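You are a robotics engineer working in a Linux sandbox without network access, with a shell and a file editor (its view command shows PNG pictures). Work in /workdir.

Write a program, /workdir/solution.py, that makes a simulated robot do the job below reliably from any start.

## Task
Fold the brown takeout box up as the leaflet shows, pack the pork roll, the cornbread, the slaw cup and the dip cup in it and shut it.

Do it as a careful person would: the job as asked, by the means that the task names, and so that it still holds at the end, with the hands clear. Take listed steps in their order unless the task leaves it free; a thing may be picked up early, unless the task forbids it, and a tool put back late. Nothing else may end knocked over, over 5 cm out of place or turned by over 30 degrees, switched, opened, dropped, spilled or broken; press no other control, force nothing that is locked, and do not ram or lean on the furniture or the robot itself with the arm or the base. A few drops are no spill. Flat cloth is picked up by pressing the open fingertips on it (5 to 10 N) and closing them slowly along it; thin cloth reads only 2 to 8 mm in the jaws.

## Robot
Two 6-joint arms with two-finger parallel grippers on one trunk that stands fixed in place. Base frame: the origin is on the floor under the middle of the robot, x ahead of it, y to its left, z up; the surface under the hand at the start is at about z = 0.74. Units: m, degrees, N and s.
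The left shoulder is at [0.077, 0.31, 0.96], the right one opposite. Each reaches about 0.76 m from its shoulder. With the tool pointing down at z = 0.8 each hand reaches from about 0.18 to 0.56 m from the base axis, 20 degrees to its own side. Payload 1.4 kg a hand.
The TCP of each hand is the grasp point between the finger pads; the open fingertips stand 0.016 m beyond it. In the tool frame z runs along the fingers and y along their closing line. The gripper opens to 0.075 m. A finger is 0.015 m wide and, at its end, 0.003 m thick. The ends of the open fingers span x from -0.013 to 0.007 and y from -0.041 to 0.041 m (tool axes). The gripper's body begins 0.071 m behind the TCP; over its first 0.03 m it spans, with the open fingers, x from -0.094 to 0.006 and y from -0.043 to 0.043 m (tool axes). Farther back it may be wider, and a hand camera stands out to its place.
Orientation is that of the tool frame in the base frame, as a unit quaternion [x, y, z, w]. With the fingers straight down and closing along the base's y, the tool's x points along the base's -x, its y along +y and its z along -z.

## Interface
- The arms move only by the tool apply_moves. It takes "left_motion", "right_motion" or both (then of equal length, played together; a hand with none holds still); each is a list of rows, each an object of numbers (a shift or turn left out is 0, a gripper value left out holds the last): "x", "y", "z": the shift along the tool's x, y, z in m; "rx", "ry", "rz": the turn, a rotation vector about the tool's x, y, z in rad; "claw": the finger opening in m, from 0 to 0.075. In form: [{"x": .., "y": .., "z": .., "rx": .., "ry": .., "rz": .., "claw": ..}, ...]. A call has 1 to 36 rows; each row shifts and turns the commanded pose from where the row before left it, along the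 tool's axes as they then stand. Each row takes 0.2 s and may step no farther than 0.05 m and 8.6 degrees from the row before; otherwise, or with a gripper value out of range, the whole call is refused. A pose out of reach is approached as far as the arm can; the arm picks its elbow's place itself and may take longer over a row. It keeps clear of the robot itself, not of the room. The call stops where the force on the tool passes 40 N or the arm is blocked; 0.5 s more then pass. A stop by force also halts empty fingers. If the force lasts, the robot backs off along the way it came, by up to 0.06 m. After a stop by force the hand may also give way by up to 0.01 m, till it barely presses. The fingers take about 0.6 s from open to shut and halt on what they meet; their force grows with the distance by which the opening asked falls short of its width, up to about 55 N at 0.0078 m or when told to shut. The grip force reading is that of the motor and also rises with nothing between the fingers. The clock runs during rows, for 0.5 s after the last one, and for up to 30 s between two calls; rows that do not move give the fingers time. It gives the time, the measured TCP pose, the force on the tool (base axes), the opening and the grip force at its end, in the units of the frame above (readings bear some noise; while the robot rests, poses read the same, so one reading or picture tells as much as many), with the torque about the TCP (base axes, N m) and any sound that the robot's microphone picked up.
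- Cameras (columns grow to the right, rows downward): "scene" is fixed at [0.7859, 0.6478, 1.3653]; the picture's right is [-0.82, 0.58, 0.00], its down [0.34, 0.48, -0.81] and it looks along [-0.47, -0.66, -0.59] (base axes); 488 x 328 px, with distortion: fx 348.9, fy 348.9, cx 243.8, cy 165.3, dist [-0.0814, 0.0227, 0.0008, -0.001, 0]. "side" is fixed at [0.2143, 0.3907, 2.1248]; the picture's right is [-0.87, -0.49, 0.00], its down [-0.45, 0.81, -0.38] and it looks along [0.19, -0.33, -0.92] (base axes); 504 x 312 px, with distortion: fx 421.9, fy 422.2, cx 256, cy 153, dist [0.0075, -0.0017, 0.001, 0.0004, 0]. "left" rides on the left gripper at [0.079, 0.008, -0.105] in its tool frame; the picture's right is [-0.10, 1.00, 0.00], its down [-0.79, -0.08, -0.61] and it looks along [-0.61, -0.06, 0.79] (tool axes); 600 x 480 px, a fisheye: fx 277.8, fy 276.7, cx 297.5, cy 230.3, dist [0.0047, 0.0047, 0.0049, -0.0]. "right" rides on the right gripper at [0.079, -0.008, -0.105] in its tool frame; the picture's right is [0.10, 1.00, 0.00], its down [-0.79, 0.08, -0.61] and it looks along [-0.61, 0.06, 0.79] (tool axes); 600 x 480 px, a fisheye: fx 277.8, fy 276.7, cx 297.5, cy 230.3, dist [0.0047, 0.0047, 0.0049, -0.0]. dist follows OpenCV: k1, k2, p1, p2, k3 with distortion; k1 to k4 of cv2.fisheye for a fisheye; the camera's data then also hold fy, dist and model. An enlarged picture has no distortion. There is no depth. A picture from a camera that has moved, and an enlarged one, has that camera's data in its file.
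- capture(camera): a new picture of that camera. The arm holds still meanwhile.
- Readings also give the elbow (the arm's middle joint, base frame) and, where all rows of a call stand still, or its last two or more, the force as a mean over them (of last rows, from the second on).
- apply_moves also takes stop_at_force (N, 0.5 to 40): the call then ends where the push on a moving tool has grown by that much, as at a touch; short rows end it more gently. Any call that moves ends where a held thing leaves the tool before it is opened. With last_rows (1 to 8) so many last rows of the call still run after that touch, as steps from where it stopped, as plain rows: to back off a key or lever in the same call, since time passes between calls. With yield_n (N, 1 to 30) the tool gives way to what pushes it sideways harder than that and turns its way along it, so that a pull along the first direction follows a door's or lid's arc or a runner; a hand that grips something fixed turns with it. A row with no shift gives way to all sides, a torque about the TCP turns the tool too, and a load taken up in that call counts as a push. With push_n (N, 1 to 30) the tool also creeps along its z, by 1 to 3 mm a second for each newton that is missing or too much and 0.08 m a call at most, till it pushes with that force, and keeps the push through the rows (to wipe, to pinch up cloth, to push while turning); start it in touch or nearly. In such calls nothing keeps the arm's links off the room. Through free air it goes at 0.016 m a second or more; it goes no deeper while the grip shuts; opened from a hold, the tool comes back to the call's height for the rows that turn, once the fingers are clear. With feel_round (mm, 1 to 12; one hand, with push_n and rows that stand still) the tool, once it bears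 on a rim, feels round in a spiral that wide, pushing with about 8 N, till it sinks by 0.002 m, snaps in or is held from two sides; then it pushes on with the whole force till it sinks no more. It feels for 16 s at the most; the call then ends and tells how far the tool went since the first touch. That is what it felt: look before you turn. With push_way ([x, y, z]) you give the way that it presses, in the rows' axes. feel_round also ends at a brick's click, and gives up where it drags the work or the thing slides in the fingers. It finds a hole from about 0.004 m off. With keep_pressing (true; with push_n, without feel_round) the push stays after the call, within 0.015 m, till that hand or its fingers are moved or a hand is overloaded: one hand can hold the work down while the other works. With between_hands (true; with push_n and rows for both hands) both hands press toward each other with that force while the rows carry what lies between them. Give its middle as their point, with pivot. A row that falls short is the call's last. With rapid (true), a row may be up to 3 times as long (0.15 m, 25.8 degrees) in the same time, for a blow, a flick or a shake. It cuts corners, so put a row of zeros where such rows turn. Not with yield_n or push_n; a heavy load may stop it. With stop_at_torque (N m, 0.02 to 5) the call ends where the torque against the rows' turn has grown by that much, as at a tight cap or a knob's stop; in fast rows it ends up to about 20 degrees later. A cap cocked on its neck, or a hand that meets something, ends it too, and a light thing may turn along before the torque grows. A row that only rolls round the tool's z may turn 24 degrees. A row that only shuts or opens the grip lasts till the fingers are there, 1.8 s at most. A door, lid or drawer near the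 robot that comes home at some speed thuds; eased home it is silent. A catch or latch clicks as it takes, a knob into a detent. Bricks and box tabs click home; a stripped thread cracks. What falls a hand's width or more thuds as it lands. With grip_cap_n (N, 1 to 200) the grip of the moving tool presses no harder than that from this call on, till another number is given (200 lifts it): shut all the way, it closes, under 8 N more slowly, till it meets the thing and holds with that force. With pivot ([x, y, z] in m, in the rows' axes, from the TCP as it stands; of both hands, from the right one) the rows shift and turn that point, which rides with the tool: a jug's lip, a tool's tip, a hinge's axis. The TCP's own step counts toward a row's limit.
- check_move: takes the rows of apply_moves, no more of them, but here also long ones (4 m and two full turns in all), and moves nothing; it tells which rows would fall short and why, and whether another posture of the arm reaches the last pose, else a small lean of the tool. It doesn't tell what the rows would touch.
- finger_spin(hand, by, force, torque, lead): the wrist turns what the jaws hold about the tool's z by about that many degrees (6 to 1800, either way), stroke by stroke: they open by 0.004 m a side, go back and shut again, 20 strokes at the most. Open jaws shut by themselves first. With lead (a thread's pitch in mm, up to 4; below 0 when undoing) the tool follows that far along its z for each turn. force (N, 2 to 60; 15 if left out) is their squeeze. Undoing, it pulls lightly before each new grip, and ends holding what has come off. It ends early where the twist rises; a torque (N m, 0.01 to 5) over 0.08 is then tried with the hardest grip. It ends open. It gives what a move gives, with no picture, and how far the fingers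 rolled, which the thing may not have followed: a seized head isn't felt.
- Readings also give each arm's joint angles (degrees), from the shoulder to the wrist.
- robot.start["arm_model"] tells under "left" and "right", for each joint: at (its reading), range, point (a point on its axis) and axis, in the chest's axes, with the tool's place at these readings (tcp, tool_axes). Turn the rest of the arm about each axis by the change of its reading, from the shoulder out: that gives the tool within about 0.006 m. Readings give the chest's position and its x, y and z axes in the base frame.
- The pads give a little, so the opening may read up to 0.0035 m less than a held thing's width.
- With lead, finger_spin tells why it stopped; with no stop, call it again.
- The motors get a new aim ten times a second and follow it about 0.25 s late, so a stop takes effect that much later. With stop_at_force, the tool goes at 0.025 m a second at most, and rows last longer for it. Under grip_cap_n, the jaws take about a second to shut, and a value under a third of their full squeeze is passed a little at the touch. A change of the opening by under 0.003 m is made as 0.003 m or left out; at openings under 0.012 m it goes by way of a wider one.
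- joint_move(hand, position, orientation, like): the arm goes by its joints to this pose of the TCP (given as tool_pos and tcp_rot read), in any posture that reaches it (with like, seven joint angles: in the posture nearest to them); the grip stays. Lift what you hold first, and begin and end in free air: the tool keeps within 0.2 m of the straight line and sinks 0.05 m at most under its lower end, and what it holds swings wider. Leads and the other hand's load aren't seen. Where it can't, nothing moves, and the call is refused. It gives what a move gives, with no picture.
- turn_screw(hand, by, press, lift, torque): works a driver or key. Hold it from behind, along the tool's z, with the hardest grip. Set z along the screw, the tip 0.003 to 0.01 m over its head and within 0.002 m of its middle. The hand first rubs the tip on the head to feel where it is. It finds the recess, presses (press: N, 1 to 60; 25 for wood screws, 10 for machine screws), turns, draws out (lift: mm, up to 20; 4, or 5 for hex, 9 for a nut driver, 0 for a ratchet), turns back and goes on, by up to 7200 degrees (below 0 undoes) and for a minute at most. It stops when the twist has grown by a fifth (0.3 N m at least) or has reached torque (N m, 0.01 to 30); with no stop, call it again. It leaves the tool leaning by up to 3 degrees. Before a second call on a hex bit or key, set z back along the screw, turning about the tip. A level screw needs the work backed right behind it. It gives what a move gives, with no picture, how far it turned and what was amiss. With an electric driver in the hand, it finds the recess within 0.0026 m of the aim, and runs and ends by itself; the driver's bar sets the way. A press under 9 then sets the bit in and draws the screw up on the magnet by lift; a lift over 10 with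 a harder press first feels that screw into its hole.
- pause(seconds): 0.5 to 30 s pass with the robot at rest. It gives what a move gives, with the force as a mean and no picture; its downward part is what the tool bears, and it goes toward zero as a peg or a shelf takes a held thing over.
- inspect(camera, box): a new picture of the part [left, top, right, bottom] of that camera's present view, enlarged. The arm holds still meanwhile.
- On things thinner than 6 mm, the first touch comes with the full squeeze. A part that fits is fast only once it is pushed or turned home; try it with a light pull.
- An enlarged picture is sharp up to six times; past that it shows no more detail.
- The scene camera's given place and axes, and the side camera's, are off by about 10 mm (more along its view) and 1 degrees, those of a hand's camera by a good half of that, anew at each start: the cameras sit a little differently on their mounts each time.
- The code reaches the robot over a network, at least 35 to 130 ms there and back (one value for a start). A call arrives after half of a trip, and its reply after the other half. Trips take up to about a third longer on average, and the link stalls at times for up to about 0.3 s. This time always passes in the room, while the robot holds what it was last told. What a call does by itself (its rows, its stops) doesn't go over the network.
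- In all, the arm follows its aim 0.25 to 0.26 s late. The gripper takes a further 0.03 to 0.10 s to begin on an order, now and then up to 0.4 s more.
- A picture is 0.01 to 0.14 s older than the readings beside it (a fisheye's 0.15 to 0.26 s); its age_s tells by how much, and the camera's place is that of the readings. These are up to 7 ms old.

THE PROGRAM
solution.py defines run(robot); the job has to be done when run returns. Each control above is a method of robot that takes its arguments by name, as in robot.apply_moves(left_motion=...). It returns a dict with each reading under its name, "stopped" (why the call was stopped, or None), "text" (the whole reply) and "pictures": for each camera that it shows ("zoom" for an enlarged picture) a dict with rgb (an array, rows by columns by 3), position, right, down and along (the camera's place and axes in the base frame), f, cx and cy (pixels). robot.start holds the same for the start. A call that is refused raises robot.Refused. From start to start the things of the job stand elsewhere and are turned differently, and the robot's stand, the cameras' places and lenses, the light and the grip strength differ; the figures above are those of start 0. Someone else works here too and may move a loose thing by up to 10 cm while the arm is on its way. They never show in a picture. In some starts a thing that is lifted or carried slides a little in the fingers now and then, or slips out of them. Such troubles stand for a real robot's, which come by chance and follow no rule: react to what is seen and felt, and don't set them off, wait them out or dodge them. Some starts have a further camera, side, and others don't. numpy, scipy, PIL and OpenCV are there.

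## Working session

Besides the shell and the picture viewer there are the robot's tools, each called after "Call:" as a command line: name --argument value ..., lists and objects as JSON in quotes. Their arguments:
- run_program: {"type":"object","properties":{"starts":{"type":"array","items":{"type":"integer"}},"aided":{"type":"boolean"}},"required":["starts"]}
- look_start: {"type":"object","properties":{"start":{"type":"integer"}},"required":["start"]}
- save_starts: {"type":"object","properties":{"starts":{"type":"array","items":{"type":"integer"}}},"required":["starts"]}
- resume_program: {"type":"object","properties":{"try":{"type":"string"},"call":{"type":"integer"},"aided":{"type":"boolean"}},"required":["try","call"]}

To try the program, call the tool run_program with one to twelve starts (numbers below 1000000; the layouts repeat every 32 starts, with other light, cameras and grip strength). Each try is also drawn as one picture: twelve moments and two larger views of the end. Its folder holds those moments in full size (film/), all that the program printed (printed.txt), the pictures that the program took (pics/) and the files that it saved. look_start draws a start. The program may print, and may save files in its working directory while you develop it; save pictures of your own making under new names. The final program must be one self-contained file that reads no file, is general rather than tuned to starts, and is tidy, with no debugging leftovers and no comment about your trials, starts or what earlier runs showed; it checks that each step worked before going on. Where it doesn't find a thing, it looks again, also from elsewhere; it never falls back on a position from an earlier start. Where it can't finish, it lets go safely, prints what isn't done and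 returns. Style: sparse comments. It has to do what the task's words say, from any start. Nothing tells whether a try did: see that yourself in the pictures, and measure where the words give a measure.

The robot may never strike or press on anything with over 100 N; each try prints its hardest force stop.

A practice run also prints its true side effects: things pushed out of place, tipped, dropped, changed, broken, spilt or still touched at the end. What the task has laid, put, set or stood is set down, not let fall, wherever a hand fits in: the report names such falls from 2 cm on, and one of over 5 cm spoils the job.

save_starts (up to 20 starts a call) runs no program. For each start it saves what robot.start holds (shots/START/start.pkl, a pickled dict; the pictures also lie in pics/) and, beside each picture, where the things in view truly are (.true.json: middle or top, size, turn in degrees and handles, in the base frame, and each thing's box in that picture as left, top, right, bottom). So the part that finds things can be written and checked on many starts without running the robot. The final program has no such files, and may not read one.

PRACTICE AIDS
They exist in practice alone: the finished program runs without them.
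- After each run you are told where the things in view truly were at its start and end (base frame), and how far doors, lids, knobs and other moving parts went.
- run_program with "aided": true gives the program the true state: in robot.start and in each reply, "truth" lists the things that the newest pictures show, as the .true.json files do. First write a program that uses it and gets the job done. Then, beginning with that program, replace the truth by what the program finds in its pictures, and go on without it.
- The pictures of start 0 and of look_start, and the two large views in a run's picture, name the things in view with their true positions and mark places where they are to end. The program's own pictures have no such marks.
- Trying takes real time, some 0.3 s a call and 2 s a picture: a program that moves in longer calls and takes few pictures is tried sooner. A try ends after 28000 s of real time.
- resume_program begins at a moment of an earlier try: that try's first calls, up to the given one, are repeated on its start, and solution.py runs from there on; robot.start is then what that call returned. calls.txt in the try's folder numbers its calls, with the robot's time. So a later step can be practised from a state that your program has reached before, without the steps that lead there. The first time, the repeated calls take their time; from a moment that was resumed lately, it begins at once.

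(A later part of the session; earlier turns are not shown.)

```bash
cd /workdir && cat src/g_hands.py
```

```text
class Pin:
    """Shut fingers that hold the card down and meet the other hand's push."""

    def __init__(self, arm, tip, R, load):
        arm.path([Point(tip - UP * 0.002, R, rows=2), Point(tip, R, -UP * 4), Point(tip, R, -UP * load)], step=0.02)
        log('   pin', arm.name, (arm.pos - tip) * 1000)  #D
        arm.check(0.015)
        self.arm, self.load, self.anchor, self.counter = arm, load, arm.pos, ZERO

    @property
    def slid(self):
        return (self.arm.pos - self.anchor) * [1, 1, 0]

    def against(self, way):
        self.counter = capped(self.counter - self.slid * 40, 1.5)
        return [Point(*self.arm.goal, capped(self.counter - point.force * [1, 1, 0], 0.45 * self.load) - UP * self.load) for point in way]

    def lift(self):
        tip, R = self.arm.goal[0] + self.slid, self.arm.goal[1]
        self.arm.path([Point(tip, R, -UP * 3), Point(tip + UP * 0.008, R), Point(tip - R[:, 2] * 0.04, R)], step=0.02)


def braced(arm, pin, way, **options):
    """Moves one hand while the other meets its push; tells how far the held card has slid."""
    play({arm: way} | ({pin.arm: pin.against(way)} if pin else {}), step=0.02, **options)
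    if pin and norm(pin.slid) > 0.025:
        raise Failed('the card has slid away')
    return pin.slid if pin else ZERO


def pose_of(touch, R):
    return touch.tips(touch.turn @ R), touch.turn @ R


def withdraw(arm, claw=None, rows=0):
    tip, R = arm.goal
    arm.path([Point(tip, R, claw=claw, rows=rows)] * bool(rows) + [Point(tip - R[:, 2] * 0.05, R)], grip_cap_n=200)


SQUEEZE = {'pork roll': 4.5, 'cornbread': 4, 'slaw cup': 6, 'dip cup': 6}
WEIGHT = {'pork roll': 2, 'cornbread': 0.6, 'slaw cup': 0.8, 'dip cup': 0.5}


class Hands(Cell):
    """The things that the hands can do."""

    def pair_plans(self, box, name, but=()):
        sweeps, spots, load = pair_job(box, name)
        spots = [spot for spot in spots if self.table.inside(spot) > 0.02]
        arms = self.arms[::-1] if name in ('near', 'top') + FRONT_EARS else self.arms
        things = [(middle, R, half - 0.005 * (name == 'back')) for middle, R, half in self.things(but, box)]
        return plan_pair(arms, sweeps, spots, load, things), load

    def enter(self, option, way=None):
        """Brings the hand to just before its first touch."""
        arm, first = option.arm, option.sweep.touches[0]
        tip, R = pose_of(first, option.R)
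        self.travel(arm, option.entry, R, first.width, way)
        self.glance(arm)
        arm.go(tip + first.away * 0.012)
        arm.settle()
        arm.check(0.008)

    def pair(self, name):
        """Holds the card down with one hand and brings the other to the panel."""
        plans, load = self.pair_plans(self.box, name)
        for merit, option, spot, grip in [plan for plan in plans[:6] if plan.merit > 0.15]:
            arm, first = option.arm, option.sweep.touches[0]
            q = arm.other.joints(spot, grip)
            pinning = cloud(arm.other, q, [q, loaded(arm.other.name, q, -UP * load)])
            try:
                self.make_way(arm, pinning)
                ways = self.way_to(arm.other, spot - grip[:, 2] * 0.04, grip), self.way_to(arm, option.entry, first.turn @ option.R, first.width, pinning)
            except Failed:
                log('   no way')  #D
                continue
            log(' pair %.2f' % merit, name, arm.name, 'z', option.R[:, 2] @ self.box.R, 'x', option.R[:, 0] @ self.box.R, 'pin', self.box.b(spot)[:2] * 1000, grip[:, 2] @ self.box.R)  #D
            self.travel(arm.other, None, None, way=ways[0])
            arm.other.go(spot + UP * 0.006)
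            arm.other.settle()
            pin = Pin(arm.other, spot, grip, load)
            self.enter(option, ways[1])
            return arm, pin, option
        raise Failed(f'the hands can\'t get at the {name} panel together')

    def part(self, arm, pin):
        self.watch([arm])
        pin.lift()

    def stroke(self, arm, pin, R, touches):
        """Follows the touches, and pushes harder where the panel lags; tells the poses that it went through."""
        poses, first = [pose_of(touch, R) for touch in touches], touches[0]
        slid = drift = found = ZERO
        if first.thrust:
            tip, axes = poses[0]
            slid = braced(arm, pin, [Point(tip - first.away * 0.004, axes, rows=3), Point(tip, axes, -first.away * first.thrust, rows=3)])
            found = first.away * np.clip((arm.pos - slid - tip) @ first.away, -0.008, 0.008)
            say(arm, first, tip + slid, slid)  #D
        extra = 0.0
        for (tip, axes), touch in zip(poses[1:], touches[1:]):
            for _ in range(4 if touch.thrust > 1 or touch is touches[-1] or touch.name.endswith(('wing', 'flap')) else 1):
                slid = braced(arm, pin, [Point(tip + slid + found + drift, axes, touch.force - touch.away * extra, claw=touch.width, rows=2)], grip_cap_n=30)
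                say(arm, touch, tip + slid + found, slid)  #D
                error = tip + slid + found - arm.pos
                lag = -error @ touch.away
                drift, extra = np.clip(drift + 0.7 * error, -0.025, 0.025), np.clip(extra + 200 * lag, 0, 6)
                if lag > (0.015 if touch.name in ('lid',) + EARS else 0.03):
                    raise Failed(f'the {touch.name} panel is stuck')
                if lag < 0.0025:
                    break
        return [Point(tip + slid + found, axes) for tip, axes in poses]

    def crease(self, arm, pin, touch, R):
        """Bears on a folded wall till it has sunk far enough to stay upright afterwards."""
        hinge, M = self.box.bent({touch.name: 0}).hinge(touch.name)

        def polar():
            out, along, up = (arm.pos - hinge) @ M
            return 0.044 - np.hypot(out, up), np.degrees(np.arctan2(up, out)), along

        along, sunk, pull, first = polar()[2], 0.0, 0.0, None
        for step in range(11):
            short, _, now = polar()
            pull += 80 * short
            axes = M @ ry(-137 - sunk)
            force = axes[:, 2] * norm(touch.force) * min(1, 0.35 * (step + 1))
            force = force * arm.bearable(arm.pos, R, force) + axes[:, 0] * np.clip(pull + 200 * short, -4, 5)
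            braced(arm, pin, [Point(arm.pos + M[:, 1] * (along - now), R, force, rows=3)])
            first = first or polar()[1]
            sunk = max(0, polar()[1] - first)
            log('   crease short %.1f a %.1f sunk %.1f' % (polar()[0] * 1000, polar()[1], sunk), force @ axes, tstr(touch.name))  #D
            if sunk > 15.5:
                break

    def fold(self, name):
        arm, pin, option = self.pair(name)
        touches = [touch for touch in option.sweep.touches if norm(touch.force) < 8]
        way = self.stroke(arm, pin, option.R, touches)
        if len(touches) < len(option.sweep.touches):
            self.crease(arm, pin, option.sweep.touches[-1], option.R)
        else:
            self.robot.pause(seconds=2)
        log('   held', tstr())  #D
        braced(arm, pin, [point for point, touch in zip(way, touches) if touch.box.angles[name] > STEPS[name].rest - 28][::-1])
        turned = outcome(name, self.box)
        self.box.angles.update(turned)
        tip, R = arm.goal
        braced(arm, pin, [Point(tip - R[:, 2] * 0.05, R)])
        self.part(arm, pin)
        self.look(list(turned))

    def lock_front(self):
        """Rolls the inner wall over, squeezes it against the front wall and pushes its tabs into their slots."""
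        arm, pin, option = self.pair('top')
        sweep, R, before = option.sweep, option.R, arm.clicks
        tip = self.stroke(arm, pin, R, sweep.touches)[-1].tip + sweep.clamp.tips(R) - sweep.touches[-1].tips(R)
        for width in (0.027, 0.021, 0.015, 0.009, 0.0):
            braced(arm, pin, [Point(tip, R, -UP * 2, claw=width, rows=3)], grip_cap_n=40)
            log('   clamp', arm.width * 1000, arm.squeeze, (arm.pos - tip) @ self.box.R * 1000, tstr())  #D
        tip = arm.pos
        for force, cap in ((8, 30), (14, 40), (18, 15), (18, 8)) if 0.005 < arm.width < 0.016 else ():
            arm.path([Point(tip, R, -UP * force * arm.bearable(tip, R, -UP * force), claw=0, rows=8)], grip_cap_n=cap)
            log('   push', force, cap, '%.2f' % arm.bearable(tip, R, -UP * force), arm.width * 1000, arm.squeeze, (arm.pos - tip) @ self.box.R * 1000, arm.clicks, tstr())  #D
        self.box.angles.update(LOCKED)
        tip = np.r_[tip[:2], arm.pos[2]]
        arm.path([Point(tip, R, -UP * 2, rows=2), Point(tip, R, claw=0.045, rows=5), Point(tip + UP * 0.07, R)], grip_cap_n=200)
        self.part(arm, pin)
        self.look(['front'])
        return arm.clicks - before

    def land(self, arm, bite, roll, share):
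        high = bite.point(roll, WIDE, 0.02 + bite.length * sind(bite.box.angles[bite.name]))
        self.clear_for(arm, bite.moments())
        self.travel(arm, *high[:2], WIDE)
        self.glance(arm)
        arm.path([bite.point(roll, WIDE, 0.007)])
        arm.settle()
        arm.path([bite.point(roll, WIDE, -0.001, rows=2), bite.point(roll, WIDE, 0, 9, 0, share, rows=2)])
        arm.check(0.012)

    def let_go(self, arm, bite, roll):
        bite.foot = bite.foot + 0.7 * bite.slip(arm, roll)
        way = bite.point(roll, arm.width, 0, 8), bite.point(roll, WIDE, 0, 5, claw=WIDE, rows=3), bite.point(roll * 0.7, WIDE, 0.008), bite.point(0, WIDE, 0.07)
        arm.path(way, grip_cap_n=200)

    def nip(self, arm, bite, level):
        """Takes the panel between its edge and the crease and rolls it up; tells how far the inner finger slid toward the crease."""
        angle, top = bite.box.angles[bite.name], bite.top
        roll, share = (level, 0.4) if angle < 7 else (min(2, level + angle / 8), 0)
        self.land(arm, bite, roll, share)
        st('press', bite, arm)  #D
        width = bite.length * cosd(angle) + 0.005
        bite.foot = bite.foot + bite.M[:, 0] * (bite.behind - 0.005)
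        arm.path([bite.point(roll, width, 0, 9, 0, share, claw=width, rows=4)], grip_cap_n=200)
        st('close', bite, arm)  #D
        slip = bite.slip(arm, roll)
        bite.foot = bite.foot + 0.7 * slip
        way = [bite.point(roll, width, 0, 18, 1, share, rows=2), bite.point(roll + 0.5, width, 0, 18, 1, claw=width - 0.0035, rows=2)]
        way += [bite.point(r, width - 0.002, 0, 18 - r / 12, 1 - r / 20, 0, 0.2) for r in np.linspace(4, top, 7)]
        arm.path(way + [way[-1]._replace(rows=2)])
        st('top', bite, arm)  #D
        self.let_go(arm, bite, top)
        return slip @ bite.M[:, 0]

    def lift(self, name):
        """Nips a flat panel till it stands high enough for a finger to get under it."""
        level, arms = -2.0, self.arms
        for attempt in range(8):
            before = raised(self.box, name)
            if before >= STEPS[name].nip * min(1, 1.4 - 0.1 * attempt):
                return
            merit, arm, bite = plan_bite(arms, self.box, name, self.things())
            if merit < 0.15:
                break
            log(' nip %.2f' % merit, name, arm.name, 'level %.1f' % level, 'top', bite.top, bite.stance[:, 2], bite.stance[:, 0])  #D
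            slid, arms = self.nip(arm, bite, level), [arm]
            self.box.angles[name] = max(self.box.angles[name], 10)
            self.look([name], hands=arms)
            if raised(self.box, name) < before + 1.5:
                level += 0.9 if slid > 0.004 else -0.9
        raise Failed(f'the {name} panel stays flat')

    def lift_lid(self):
        """Raises the lid by a wing, so that it stays off the table."""
        arm, pin, option = self.pair('back')
        way = [Point(*pose_of(touch, option.R), touch.box.hinge('lid')[1] @ vec(0.5, 0, 1), rows=2) for touch in option.sweep.touches]
        arm.go(way[0].tip)
        arm.grip(0, 8)
        log('   wing', arm.width * 1000, arm.squeeze)  #D
        for point in way[1:]:
            braced(arm, pin, [point])
            say(arm, option.sweep.touches[0], point.tip, pin.slid)  #D
        self.robot.pause(seconds=5)
        log('   held', tstr())  #D
        braced(arm, pin, [Point(*point[:2]) for point in way[-2:1:-1] or way[:1]])
        withdraw(arm, 0.03, 3)
        self.box.angles.update(back=18, lid=1)
        self.part(arm, pin)
        self.look(['back'])

    def shut(self):
        merit, arm, how = plan_shut(self.arms, self.box, self.things())
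        if merit < 0.15:
            raise Failed('the hands can\'t get at the lid together')
        (press, tuck, stop), other = how, arm.other
        log(' shut %.2f' % merit, arm.name, press.R[:, 2] @ self.box.R, (tuck.sweep.touches[0].turn @ tuck.R)[:, 2] @ self.box.R, stop.R[:, 2] @ self.box.R)  #D
        self.make_way(other, press.balls)
        self.enter(press)
        self.stroke(arm, None, press.R, press.sweep.touches)
        self.box.angles.update(back=90, lid=67)
        self.enter(tuck)
        first, caged, *touches = tuck.sweep.touches
        other.go(*pose_of(caged, tuck.R))
        other.settle(1)
        arm.path([Point(arm.pos + first.away * 0.015, press.R), Point(arm.pos + first.away * 0.02 - press.R[:, 2] * 0.03, press.R)])
        log('   caged', tstr())  #D
        self.box.angles.update(back=86, lid=71)
        foot = stop.sweep.touches[0]
        tip = foot.tips(stop.R) - foot.away * 0.001
        self.travel(arm, stop.entry, stop.R)
        for point, times in (tip + foot.away * 0.011 + UP * 0.004, 2), (tip + UP * 0.003, 1):
            arm.go(point)
            arm.settle(times)
        pin, drift = Pin(arm, tip, stop.R, 8), ZERO
        for touch in touches:
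            tip, R = pose_of(touch, tuck.R)
            for _ in range(4):
                slid = braced(other, pin, [Point(tip + drift, R, touch.force, claw=touch.width, rows=2)])
                say(other, touch, tip, slid)  #D
                error = tip - other.pos
                drift = np.clip(drift + 0.7 * error, -0.025, 0.025)
                if error @ touch.inward < 0.002 and abs(error @ touch.away) < 0.003:
                    break
        self.robot.pause(seconds=5)
        other.path([Point(other.pos + UP * z, R, rows=2) for z in (0.004, 0.012, 0.03, 0.06)])
        self.box.angles.update(back=89, lid=92, flap=86)
        self.part(other, pin)
        self.watch()
        self.robot.pause(seconds=8)
        self.look(['back', 'lid'])

    def drag(self, arm, spot, stance, goal):
        """Slides the flat card with the open fingers pressed on it."""
        R = self.box.R @ stance
        tip, end = (box.w(spot) + UP * lowest(R) for box in (self.box, goal))
        self.clear_for(arm, [(point, R, -UP * DRAG) for point in (tip, (tip + end) / 2, end)])
        self.travel(arm, tip + UP * 0.05, R, WIDE)
        self.glance(arm)
        arm.go(tip + UP * 0.006)
        arm.settle()
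        arm.path([Point(tip - UP * 0.002, R, rows=2), Point(tip, R, -UP * DRAG, rows=2)])
        arm.check(0.015)
        start, end, pull = arm.pos, end + capped((end - tip) * 0.15, 0.012), unit(end - tip) * DRAG * 0.4
        arm.path([Point(tip, R, pull - UP * DRAG), Point(end, R, pull - UP * DRAG)], step=0.015)
        arm.path([Point(end, R, pull - UP * DRAG + capped((end - arm.pos) * [150, 150, 0], 2), rows=2)])
        log('   left', (end - arm.pos) * 1000, tstr())  #D
        self.box.set(*(self.box.c + (arm.pos - start) * 0.87)[:2], self.box.yaw)
        tip = np.r_[arm.pos[:2], tip[2]]
        arm.path([Point(tip, R, -UP * DRAG, rows=2), Point(tip, R, -UP * 2), Point(tip + UP * 0.01, R), Point(tip + UP * 0.05, R)], step=0.02)

    def haul(self, option):
        """Pulls the box along by a wall."""
        arm, touches = option.arm, option.sweep.touches
        self.make_way(arm.other, option.balls)
        self.enter(option)
        arm.go(touches[0].P)
        arm.grip(0, 20)
        log('   wall', touches[0].name, arm.width * 1000, arm.squeeze, tstr())  #D
        if arm.width < 0.018:
            arm.path([Point(touch.P + UP * 0.001, touch.turn @ option.R) for touch in touches[1:]], step=0.02, turn=5)
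            arm.settle(3)
            self.box.set(*(touches[-1].box.c + arm.pos - touches[-1].P)[:2], touches[-1].box.yaw)
            log('   left', (arm.pos - touches[-1].P) * 1000, tstr())  #D
        arm.bias, arm.goal = np.zeros(6), (arm.pos, arm.goal[1])
        withdraw(arm, 0.025, 3)

    def hover(self, name, goals):
        """Brings the open hand over the food as its camera shows it; tells how to carry it from there."""
        for _ in range(4):
            food = self.foods[name]
            merit, arm, how = plan_carry(self.arms, food, goals, self.box, self.things([name]))
            if not arm:
                break
            tip, R, goal, turn = how
            log(' carry %.2f' % merit, name, arm.name, tip * 1000, R[:, 2], goal.pose * [1000, 1000, 1], '%.0f' % turn)  #D
            self.clear_for(arm, [(at.w(tip) + UP * z, at.R @ R, ZERO) for at in stations(food, goal, turn)[::2] for z in (0, HIGH)])
            self.travel(arm, food.w(tip) + UP * 0.065, food.R @ R, food.wide)
            arm.go(food.w(tip) + UP * 0.045)
            arm.settle()
            found = self.spot(name, [self.shot(arm.name)], food.c, 0.03)
            if not found:
                self.find_foods([name], food.c, 0.14)
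                continue
            period = food.turns()[1]
            change = 0 if food.round else (found.yaw - food.yaw + period / 2) % period - period / 2
            self.foods[name] = Food(name, *found.c[:2], food.yaw + change)
            log('   seen', (found.c - food.c) * 1000, '%.1f' % change)  #D
            if norm(found.c - food.c) < 0.008 and abs(change) < 8:
                return arm, tip, R, goal, turn - change
        raise Failed(f'the hands can\'t get at the {name}')

    def set_down(self, arm, food, tip, R):
        """Lowers the held food onto that place and leaves it there."""
        end = food.w(tip)
        arm.go(end + UP * 0.006, food.R @ R, step=0.02)
        arm.settle(1)
        arm.go(end - UP * 0.003, step=0.005)
        log('   down', arm.width * 1000, (arm.pos - end) * 1000, fstr(food.name))  #D
        arm.burden = ZERO
        arm.path([Point(end, food.R @ R, claw=min(food.wide, max(food.loose, arm.width + 0.009)), rows=4)], grip_cap_n=200)
        arm.go(end + UP * HIGH, step=0.02)

    def carry(self, name, goals):
        """Takes the food to one of the goals; tells where it was set down."""
        arm, tip, R, goal, turn = self.hover(name, goals)
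        food = self.foods[name]
        stops, goal = stations(food, goal, turn), Food(name, *goal.c[:2], food.yaw + turn, goal.floor)
        way = [Point(at.w(tip) + UP * z, at.R @ R) for at, z in zip(stops, heights(arm, stops, tip, R, self.box, self.things([name])))]
        arm.go(food.w(tip) + UP * 0.03, food.R @ R)
        arm.go(food.w(tip), step=0.015)
        arm.settle(1)
        arm.check(0.008)
        arm.path([Point(*arm.goal, claw=0, rows=4)], grip_cap_n=SQUEEZE[name])
        width, arm.burden = arm.width, UP * WEIGHT[name]
        log('   shut', arm.width * 1000, arm.squeeze, (arm.pos - food.w(tip)) * 1000, fstr(name))  #D
        try:
            for leg in way[:1], way[1:]:
                if not max(0.6 * food.size[1], width - 0.008) < arm.width < food.size[1] + 0.012:
                    raise Failed(f'the {name} is not in the hand')
                arm.path(leg, slips=0)
                log('   leg', arm.width * 1000, arm.squeeze, (arm.pos - arm.goal[0]) * 1000, fstr(name))  #D
            arm.settle()
            if arm.width < width - 0.008:
                raise Failed(f'the {name} has slipped from the hand')
        except Failed:
            arm.take_stock()
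            if arm.width > 0.6 * food.size[1]:
                arm.path(way[np.argmin([apart(arm.goal, point) for point in way])::-1])
                self.set_down(arm, food, tip, R)
            self.foods[name] = stops[np.argmin([apart(arm.goal, point) for point in way])]
            raise
        if goal.floor > TABLE:
            self.glance(arm)
        self.set_down(arm, goal, tip, R)
        self.foods[name] = goal
        return arm
```

```bash
cd /workdir && cat src/h_job.py; cat src/d_arm.py
```

```text
LID_STEPS = 'far wing', 'near wing', 'flap', 'back'
STAGES = WALLS + EARS, ('top',), ('pack',), LID_STEPS, ('shut',)
GOOD, TRIES, TROUBLES = 0.55, 6, 16


def alike(a, b):
    return (norm(a[..., :2] - b[:2]) < 0.035) & (np.abs(wrap(a[..., 2] - b[2])) < 10)


class Job(Hands):
    def __init__(self, robot):
        super().__init__(robot)
        self.tries, self.shunned = dict.fromkeys(STEPS, 0), {step: [] for step in STEPS}
        self.stage, self.troubles, self.clicks, self.locked = 0, 0, 0, False

    def done(self, step):
        angles = self.box.angles
        if step == 'pack':
            return not self.foods
        if step == 'shut':
            return angles['back'] > 80 and angles['back'] + angles['lid'] > 172
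        if step == 'top':
            return self.locked and (self.clicks >= 2 or self.tries[step] >= 3)
        if step in WALLS and eared(self.box, step) and not all(map(self.done, EARS)):
            return True
        return angles[step] >= STEPS[step].enough - 1.5 * max(0, self.tries[step] - 1)

    def left(self):
        now = [step for stage in STAGES[self.stage:self.stage + 1] for step in stage if not self.done(step)]
        return now + [step for stage in STAGES[self.stage + 1:] for step in stage]

    def merit(self, step, box, but=()):
        """How well the hands could do the step with the box there."""
        if step == 'pack':
            return 1.5 - site(step, box, box.pose[None], self.leaflet, self.table, [])[0][0]
        if step == 'shut':
            return plan_shut(self.arms, box, self.things(but, box)).merit
        nipping = 1
        if flat(box, step):
            nipping, box = plan_bite(self.arms, box, step, self.things(but, box)).merit + 0.15, box.bent({step: STEPS[step].nip + 4})
        return nipping if nipping < 0.3 else min(nipping, max([plan.merit for plan in self.pair_plans(box, step, but)[0]], default=-1))

    def in_the_way(self, slabs, room=ROOMY):
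        return [name for name, food in self.foods.items() if slab_gap(*food.balls(), slabs) < room]

    def sweeps_over(self, step, box, goal):
        return claim(step, goal) + [slab for share in (0.2, 0.4, 0.6, 0.8) for slab in between(box, goal, share).shape() if norm(goal.c - box.c) > 0.01]

    def suits(self, step, least):
        """Whether the step can be done with the box where it is."""
        gap = site(step, self.box, self.box.pose[None], self.leaflet, self.table, [])[1][0]
        shunned = any(alike(self.box.pose, pose) for pose in self.shunned[step])
        return gap > 0 and not shunned and not self.in_the_way(claim(step, self.box), 0.012) and self.merit(step, self.box) > least

    def choose(self, steps):
        """Where the box should stand for the first step, and all the room that it will need till it is packed."""
        step, best = steps[0], (-np.inf, 0)
        poses, boxes, costs = itinerary(steps, self.box, self.leaflet, self.table, list(self.foods.values()))
        cost = costs[0] + 3 * np.any([alike(poses, pose) for pose in self.shunned[step]], 0)
        for _ in range(8):
            k = np.argmin(cost)
            goal = self.box.moved(poses[k])
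            best = max(best, (self.merit(step, goal, self.in_the_way(self.sweeps_over(step, self.box, goal))), k))
            log('  try', step, poses[k] * [1000, 1000, 1], 'cost %.2f merit %.2f' % (cost[k], best[0]))  #D
            if best[0] > GOOD + 0.05:
                break
            cost[alike(poses, poses[k])] += 2
        if best[0] < 0.25:
            raise Failed(f'there is no place for the step "{step}"')
        k, last, claimed = best[1], self.box, []
        for step, box, cost in list(zip(steps, boxes, costs))[:steps.index('pack') + 1 if 'pack' in steps else 0]:
            k = np.argmin(cost) if claimed and cost[k] > cost.min() + MOVE else k
            claimed.append(self.sweeps_over(step, box.moved(last.pose), box.moved(poses[k])))
            last = box.moved(poses[k])
        return self.box.moved(poses[best[1]]), claimed

    def shelve(self, name, claimed):
        """Moves a food to a free place within easy reach: if possible, one that the box won't need later either."""
        for count in range(len(claimed), 0, -1):
            goals = shelves(self.foods[name], self.box.shape() + sum(claimed[:count], []), self.things([name]), self.table)
            if goals and plan_carry(self.arms, self.foods[name], goals, self.box, self.things([name])).arm:
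                self.carry(name, goals)
                return
        raise Failed(f'there is no room for the {name}')

    def move_box(self, goal):
        """Takes the box to the goal, or as far toward it as one hand can."""
        things = self.things(self.packed)
        for least, share in ((0.45, 1), (0.45, 0.6), (0.3, 1), (0.3, 0.6), (0.2, 0.35)):
            stop = between(self.box, goal, share)
            merit, arm, how = plan_haul(self.arms, self.box, stop, things)
            log(' haul %.2f' % merit, arm and arm.name, share, self.box.pose * [1000, 1000, 1], goal.pose * [1000, 1000, 1])  #D
            if merit > least:
                self.haul(how)
                return self.look(spread=0.03)
            if not self.locked and norm(stop.c - self.box.c) > 0.01:
                stop.set(*stop.c[:2], self.box.yaw)
                merit, arm, how = plan_drag(self.arms, self.box, stop, self.table, things)
                log(' drag %.2f' % merit, arm and arm.name)  #D
                if merit > least:
                    self.drag(arm, *how, stop)
                    return self.look(spread=0.04)
        raise Failed('the hands can\'t move the box')

    def arrange(self, step):
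        """Clears foods away and moves the box till the step can be done."""
        for least in (GOOD, GOOD, 0.45, 0.45, 0.35, 0.3, 0.25):
            if self.suits(step, least):
                return
            goal, claimed = self.choose(self.left())
            for name in self.in_the_way(claimed[0]) if claimed else ():
                self.shelve(name, claimed)
            if norm(goal.c - self.box.c) < 0.006 and abs(wrap(goal.yaw - self.box.yaw)) < 2:
                return
            self.move_box(goal)

    def places(self, name):
        """Where the food goes in the box: the pork roll along the back, the rest in a row before it."""
        taken = {other: x for other, (x, *_) in self.packed.items()}
        if name == 'pork roll':
            spots = [(0, 0.053)]
        elif name == 'dip cup':
            spots = [((taken['cornbread'] + taken['slaw cup']) / 2, -0.034)]
        else:
            spots = [(x, -0.034) for x in (-0.057, 0.057) if x * taken.get('cornbread', 0) <= 0]
        return [Food(name, *self.box.w(x, y, 0)[:2], self.box.yaw, TABLE + CARD) for x, y in spots]

    def pack(self):
        for name in [name for name in Food.KINDS if name in self.foods]:
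            if plan_carry(self.arms, self.foods[name], self.places(name), self.box, self.things([name])).merit < 0.3:
                self.shelve(name, [[]])
            arm = self.carry(name, self.places(name))
            self.find_packed(name, [arm])

    def find_packed(self, name, hands=None):
        """Looks for the food in the box; tells whether it is there."""
        found = self.spot(name, self.shots(self.box.w(PANELS['base'][3]), hands), self.box.c, 0.1, TABLE + CARD)
        if found and (np.abs(self.box.b(found.c)[:2]) < 0.075).all():
            self.packed[name] = *self.box.b(found.c)[:2], found.yaw - self.box.yaw
            del self.foods[name]
            log('   packed', name, vec(*self.packed[name]) * [1000, 1000, 1])  #D
        elif hands:
            raise Failed(f'the {name} is not to be seen in the box')
        return name in self.packed

    def do(self, step):
        if step in PANELS and flat(self.box, step):
            self.lift(step)
        if step == 'top':
            self.clicks += self.lock_front()
            self.locked = self.box.angles['front'] > 80
        else:
            {'pack': self.pack, 'back': self.lift_lid, 'shut': self.shut}.get(step, lambda: self.fold(step))()

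    def free_hands(self):
        """Takes the load off both hands and draws them back from whatever they touch."""
        for arm in self.arms:
            arm.bias, arm.burden = np.zeros(6), ZERO
            arm.take_stock()
        for arm in sorted(self.arms, key=lambda a: -a.pos[2]):
            if arm.pos[2] < TABLE + 0.06 or room(arm, arm.q, self.box, self.things(), (), arm.width) < 0.025:
                try:
                    withdraw(arm, min(WIDE, arm.width + 0.02) if arm.width > 0.0015 else None, 4)
                except Failed:
                    continue

    def recover(self, step):
        """Finds out how the box and the foods stand after some trouble."""
        self.free_hands()
        self.look(lineage(step)[::-1] if step in EARS else {'top': CHAIN[:2], 'shut': ['back', 'lid'], 'pack': []}.get(step, [step]), 0.04)
        shots = self.foods and self.shots(np.concatenate([food.c + hor(vec(0, 90, 180, 270)) * 0.1 for food in self.foods.values()]))
        for name, food in list(self.foods.items()):
            found = self.spot(name, shots, food.c, 0.015)
            if found:
                self.foods[name] = found
            elif not (self.locked and self.find_packed(name)):
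                self.find_foods([name], food.c, 0.16)

    def attempt(self, step):
        self.focus = vec(0, 0.2 if step in LID_STEPS else 0, 0.02)
        if self.tries[step] >= TRIES or self.troubles >= TROUBLES:
            raise Failed(f'the step "{step}" does not succeed')
        if self.tries[step] >= 2 + (step in WALLS):
            self.shunned[step].append(self.box.pose)
        try:
            self.arrange(step)
            self.tries[step] += 1
            self.do(step)
        except Failed as reason:
            print(f'Trouble at the step "{step}": {reason}')
            self.troubles += 1
            self.recover(step)

    def work(self):
        while self.stage < len(STAGES):
            step = next((step for step in STAGES[self.stage] if not self.done(step)), None)
            if step:
                checkpoint(self, step)  #D
                self.attempt(step)
            else:
                self.stage += 1


def run(robot):
    job = Job(robot)
    try:
        job.survey()
        job.work()
    except (Failed, robot.Refused) as reason:
        print(f'Stopped: {reason}. Not done: {", ".join(job.left())}.')
        job.free_hands()


# Joint offsets, the shoulder's shift and turn, the camera's shift and turn, the fingertip's shift, and the joints' sag.
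CAL_SIGMA = np.r_[1, 1.5, 2, 4, 3, 3, [0.012] * 3, [0.008] * 3, 0.008, 0.008, 0.012, [0.02] * 3, 0.002, 0.001, 0.002, 1.5, 1.5, 3, 3]
FRICTION = vec(0.28, 0.62, 0.46, 0.35, 0.35, 0.43)
SHORTFALL = re.compile(r'(left|right) hand out of reach.*?\(row (\d+):.*?short by ([\d.]+) m')
SOUNDS = re.compile(r'heard: (.*)')


class Arm:
    """Poses are the fingertip's place and the tool's axes: raw as read, cmd as commanded, goal as truly wanted."""

    def __init__(self, robot, name):
        self.robot, self.name, self.other = robot, name, None
        self.cal, self.bias, self.going = np.zeros(len(CAL_SIGMA)), np.zeros(6), np.zeros(6)
        self.shift = self.burden = ZERO
        self.read(robot.start)
        self.cmd = self.goal = self.raw
        self.claw, self.adrift, self.moving, self.watched, self.clicks = self.width, False, False, None, 0
        p, R = told_pose(robot.start['pictures'][name])
        self.mount = self.raw[1].T @ (p - self.raw[0]), self.raw[1].T @ R

    def read(self, reply):
        if self.name + '_tool_pos' in reply:
            R = Rot.from_quat(reply[self.name + '_tcp_rot']).as_matrix()
            self.raw = np.array(reply[self.name + '_tool_pos']) + R @ TIP, R
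            self.width, self.squeeze = reply[self.name + '_gripper_width'], reply[self.name + '_finger_force']
            self.reply = reply

    def offsets(self, q, cal):
        """How far the joints truly stand from their readings."""
        pts, R = links(self.name, q)
        mass, out = pts[4] - R @ vec(0.04, 0, 0.13), hor(q[..., 0])
        levers = [((mass - p) * way).sum(-1) for p, way in zip(pts, (out, out, out, np.cross(UP, out)))]
        return cal[:6] + np.stack([0 * levers[0], *levers, 0 * levers[0]], -1) * np.r_[0, cal[21:25], 0] / 0.3

    def mounted(self, points, cal):
        s = shoulder(self.name)
        return (points - s) @ expm(cal[9:12]).T + s + cal[6:9] + self.shift

    def pose(self, q, cal=None):
        cal = self.cal if cal is None else cal
        p, R = fk(self.name, q + self.offsets(q, cal))
        return self.mounted(p + R @ cal[18:21], cal), expm(cal[9:12]) @ R

    def body(self, q, width=0.0, shape=body):
        centres, radii = shape(self.name, q + self.offsets(q, self.cal), width)
        return np.float32(self.mounted(centres, self.cal)), radii

    def solve(self, tip, R):
        """Joint readings that put the fingertip there, and the degrees left to the nearest limit."""
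        cal, B, s = self.cal, expm(self.cal[9:12]), shoulder(self.name)
        q, reach = ik(self.name, (tip - cal[6:9] - self.shift - s) @ B + s - B.T @ R @ cal[18:21], B.T @ R)
        q = q - self.offsets(q - cal[:6], cal)
        return q, np.minimum(slack(q), reach * 600)

    def joints(self, tip, R):
        return self.solve(tip, R)[0]

    def lens(self, cal):
        p, R = self.mount
        return p + R @ cal[12:15] - cal[18:21], R @ expm(cal[15:18])

    def camera(self, q, cal=None):
        cal = self.cal if cal is None else cal
        (p, R), (eye, axes) = self.pose(q, cal), self.lens(cal)
        return p + R @ eye, R @ axes

    def tip_pixel(self, picture, y, cal, back=0.0):
        eye, axes = self.lens(cal)
        return project(picture, (vec(0.0055, y, -back) - eye) @ axes)

    @property
    def q(self):
        return ik(self.name, *self.raw)[0]

    @property
    def pos(self):
        return self.pose(self.q)[0]

    def target(self, tip, R, force=ZERO, torque=ZERO, going=0):
        """What to command so that the soft joints get there and push with this force."""
        q = self.joints(tip, R)
        twist = jacobian(self.name, q).T @ np.r_[force + self.burden, torque]
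        return fk(self.name, q + self.bias + going * FRICTION + np.degrees(twist / GAINS))

    def bearable(self, tip, R, force):
        """The share of this force under which the tool still counts as following."""
        return min(1.0, 0.085 / max(norm(self.target(tip, R, force)[0] - self.target(tip, R)[0]), 1e-6))

    def targets(self, way):
        q, found = self.joints(*self.goal), []
        for point in way:
            q, before = self.joints(point.tip, point.R), q
            self.going = np.clip(self.going + wrap(q - before) / 0.25, -1, 1)
            found.append(self.target(*point[:4], self.going))
        self.goal = way[-1][:2]
        return [self.cmd] + found

    def path(self, way, **options):
        play({self: way}, **options)

    def go(self, tip, R=None, **options):
        self.path([Point(tip, self.goal[1] if R is None else R)], **options)

    def grip(self, claw, cap):
        self.path([Point(*self.goal, claw=claw, rows=2)], grip_cap_n=cap)

    def check(self, within):
        if norm(self.pos - self.goal[0]) > within:
            raise Failed(f'something is in the way of the {self.name} hand')

    def settle(self, times=2):
        for _ in range(times):
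            p, R = self.pose(self.q)
            if norm(self.goal[0] - p) < 0.0015 and norm(logm(self.goal[1] @ R.T)) < 0.015:
                break
            error = wrap(self.joints(*self.goal) - self.q)
            back = (error * self.going < 0) & (np.abs(error) > 0.1)
            self.bias = np.clip(self.bias + 0.9 * error * ~back, -2, 2)
            self.going = np.where(back, np.sign(error), self.going)
            self.go(*self.goal)

    def calm(self):
        """Waits till both arms are at rest, since their cameras' pictures come late."""
        for _ in range(4):
            if self.moving or self.other.moving:
                reply = self.robot.pause(seconds=0.5)
                for arm in self, self.other:
                    before = arm.raw
                    arm.read(reply)
                    arm.moving = apart(before, arm.raw) > 0.003

    def take_stock(self):
        self.goal = self.pose(self.q)

    def resync(self):
        """In free air, makes the commanded pose known again after a call that ended early."""
        p, R = self.cmd = self.raw
        try:
            self.read(self.robot.joint_move(hand=self.name, position=list(p - R @ TIP), orientation=list(Rot.from_matrix(R).as_quat()),
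                                            like=list(self.reply[self.name + '_joint angles'])))
            self.adrift = False
        except self.robot.Refused:
            pass
        self.take_stock()


Point = namedtuple('Point', 'tip R force torque claw rows', defaults=(ZERO, ZERO, None, 1))


def blend(a, b, share):
    return a[0] + (b[0] - a[0]) * share, a[1] @ expm(logm(a[1].T @ b[1]) * share)


def row(a, b):
    return np.r_[a[1].T @ (b[0] - a[0] - (b[1] - a[1]) @ TIP), logm(a[1].T @ b[1])]


def apart(a, b):
    return norm(row(a, b) * [1, 1, 1, 0.12, 0.12, 0.12])


def send(poses, claws, options):
    """Commands the poses row by row; tells why that was stopped, if it was."""
    arms = list(poses)
    for first in range(0, len(claws[arms[0]]), 36):
        rows = range(first, min(first + 36, len(claws[arms[0]])))
        motions = {arm.name + '_motion': [dict(zip(('x', 'y', 'z', 'rx', 'ry', 'rz'), row(*poses[arm][i:i + 2]).tolist()), **claws[arm][i]) for i in rows]
                   for arm in arms}
        reply = arms[0].robot.apply_moves(**motions, **options)
        short = {name: (first + int(number), float(by)) for name, number, by in SHORTFALL.findall(reply['text'])}
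        last = min([number for number, _ in short.values()] + [rows.stop])
        arms[0].clicks += ''.join(SOUNDS.findall(reply['text'])[:1]).count('click')
        for arm in arms[0], arms[0].other:
            arm.read(reply)
        for arm in arms:
            a, b = poses[arm][last - 1:last + 1]
            arm.cmd, arm.moving, arm.watched = arm.raw if reply['stopped'] else b, True, None
            if arm.name in short and not reply['stopped']:
                arm.cmd = blend(a, b, max(0, 1 - short[arm.name][1] / (norm(b[0] - a[0]) + 1e-6)))
            arm.adrift |= bool(reply['stopped']) or arm.name in short
        if reply['stopped'] or short:
            return reply['stopped']
    return None


def play(ways, step=0.03, turn=7.5, slips=3, **options):
    """Takes one or both hands through their points at the same moments. It goes on so many times after card has slipped from the fingers."""
    arms = list(ways)
    targets = {arm: arm.targets(ways[arm]) for arm in arms}
    poses, claws = {arm: [arm.cmd] for arm in arms}, {arm: [] for arm in arms}
    for k in range(len(ways[arms[0]])):
        legs = [row(*targets[arm][k:k + 2]) for arm in arms]
        count = int(max(max(norm(leg[:3]) / step + 1, np.degrees(norm(leg[3:])) / turn + 1, ways[arm][k].rows) for leg, arm in zip(legs, arms)))
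        for arm in arms:
            claw = ways[arm][k].claw
            arm.claw = arm.claw if claw is None else float(claw)
            poses[arm] += [blend(*targets[arm][k:k + 2], (i + 1) / count) for i in range(count)]
            claws[arm] += [{} if claw is None else {'claw': arm.claw}] + [{}] * (count - 1)
    stopped = send(poses, claws, options)
    if stopped and slips and 'left the tool' in stopped:
        k = np.argmin([apart(arms[0].pose(arms[0].q), point) for point in ways[arms[0]]])
        play({arm: way[k:] for arm, way in ways.items()}, step, turn, slips - 1, **options)
    elif stopped or max(apart(arm.cmd, poses[arm][-1]) for arm in arms) > 0.025:
        raise Failed(f'the {arms[0].name} arm was held up ({stopped or "out of reach"})')


def calibrate(arms, box, views, tips, pictures):
    """Fits each arm's errors, and the blank's pose, to the cameras' places over the blank and to the fingertips' pixels."""
    start, count = box.pose, len(CAL_SIGMA)

    def residuals(x):
        box.set(*(start + x[:3] * [0.02, 0.02, 3]))
        out = [x]
        for i, arm in enumerate(arms):
            cal, tip = x[3 + i * count:3 + (i + 1) * count] * CAL_SIGMA, -arm.mount[0] @ arm.mount[1]
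            q, eyes, axes = (np.array(part) for part in zip(*views[arm]))
            p, R = arm.camera(q, cal)
            out += [(p + R @ tip - box.w(eyes + axes @ tip)).ravel() / 0.0008, logm(R @ np.swapaxes(box.R @ axes, 1, 2)).ravel() / 0.004]
            out += [(arm.tip_pixel(pictures[arm.name], y, cal) - uv) / 0.3 for y, *uv in tips[arm]]
        return np.concatenate(out)

    x = least_squares(residuals, np.zeros(3 + count * len(arms)), max_nfev=6).x
    x = least_squares(residuals, x, loss='soft_l1', f_scale=2, max_nfev=10).x
    for i, arm in enumerate(arms):
        arm.cal = x[3 + i * count:3 + (i + 1) * count] * CAL_SIGMA
    return np.median(np.abs(residuals(x)[len(x):]))
```

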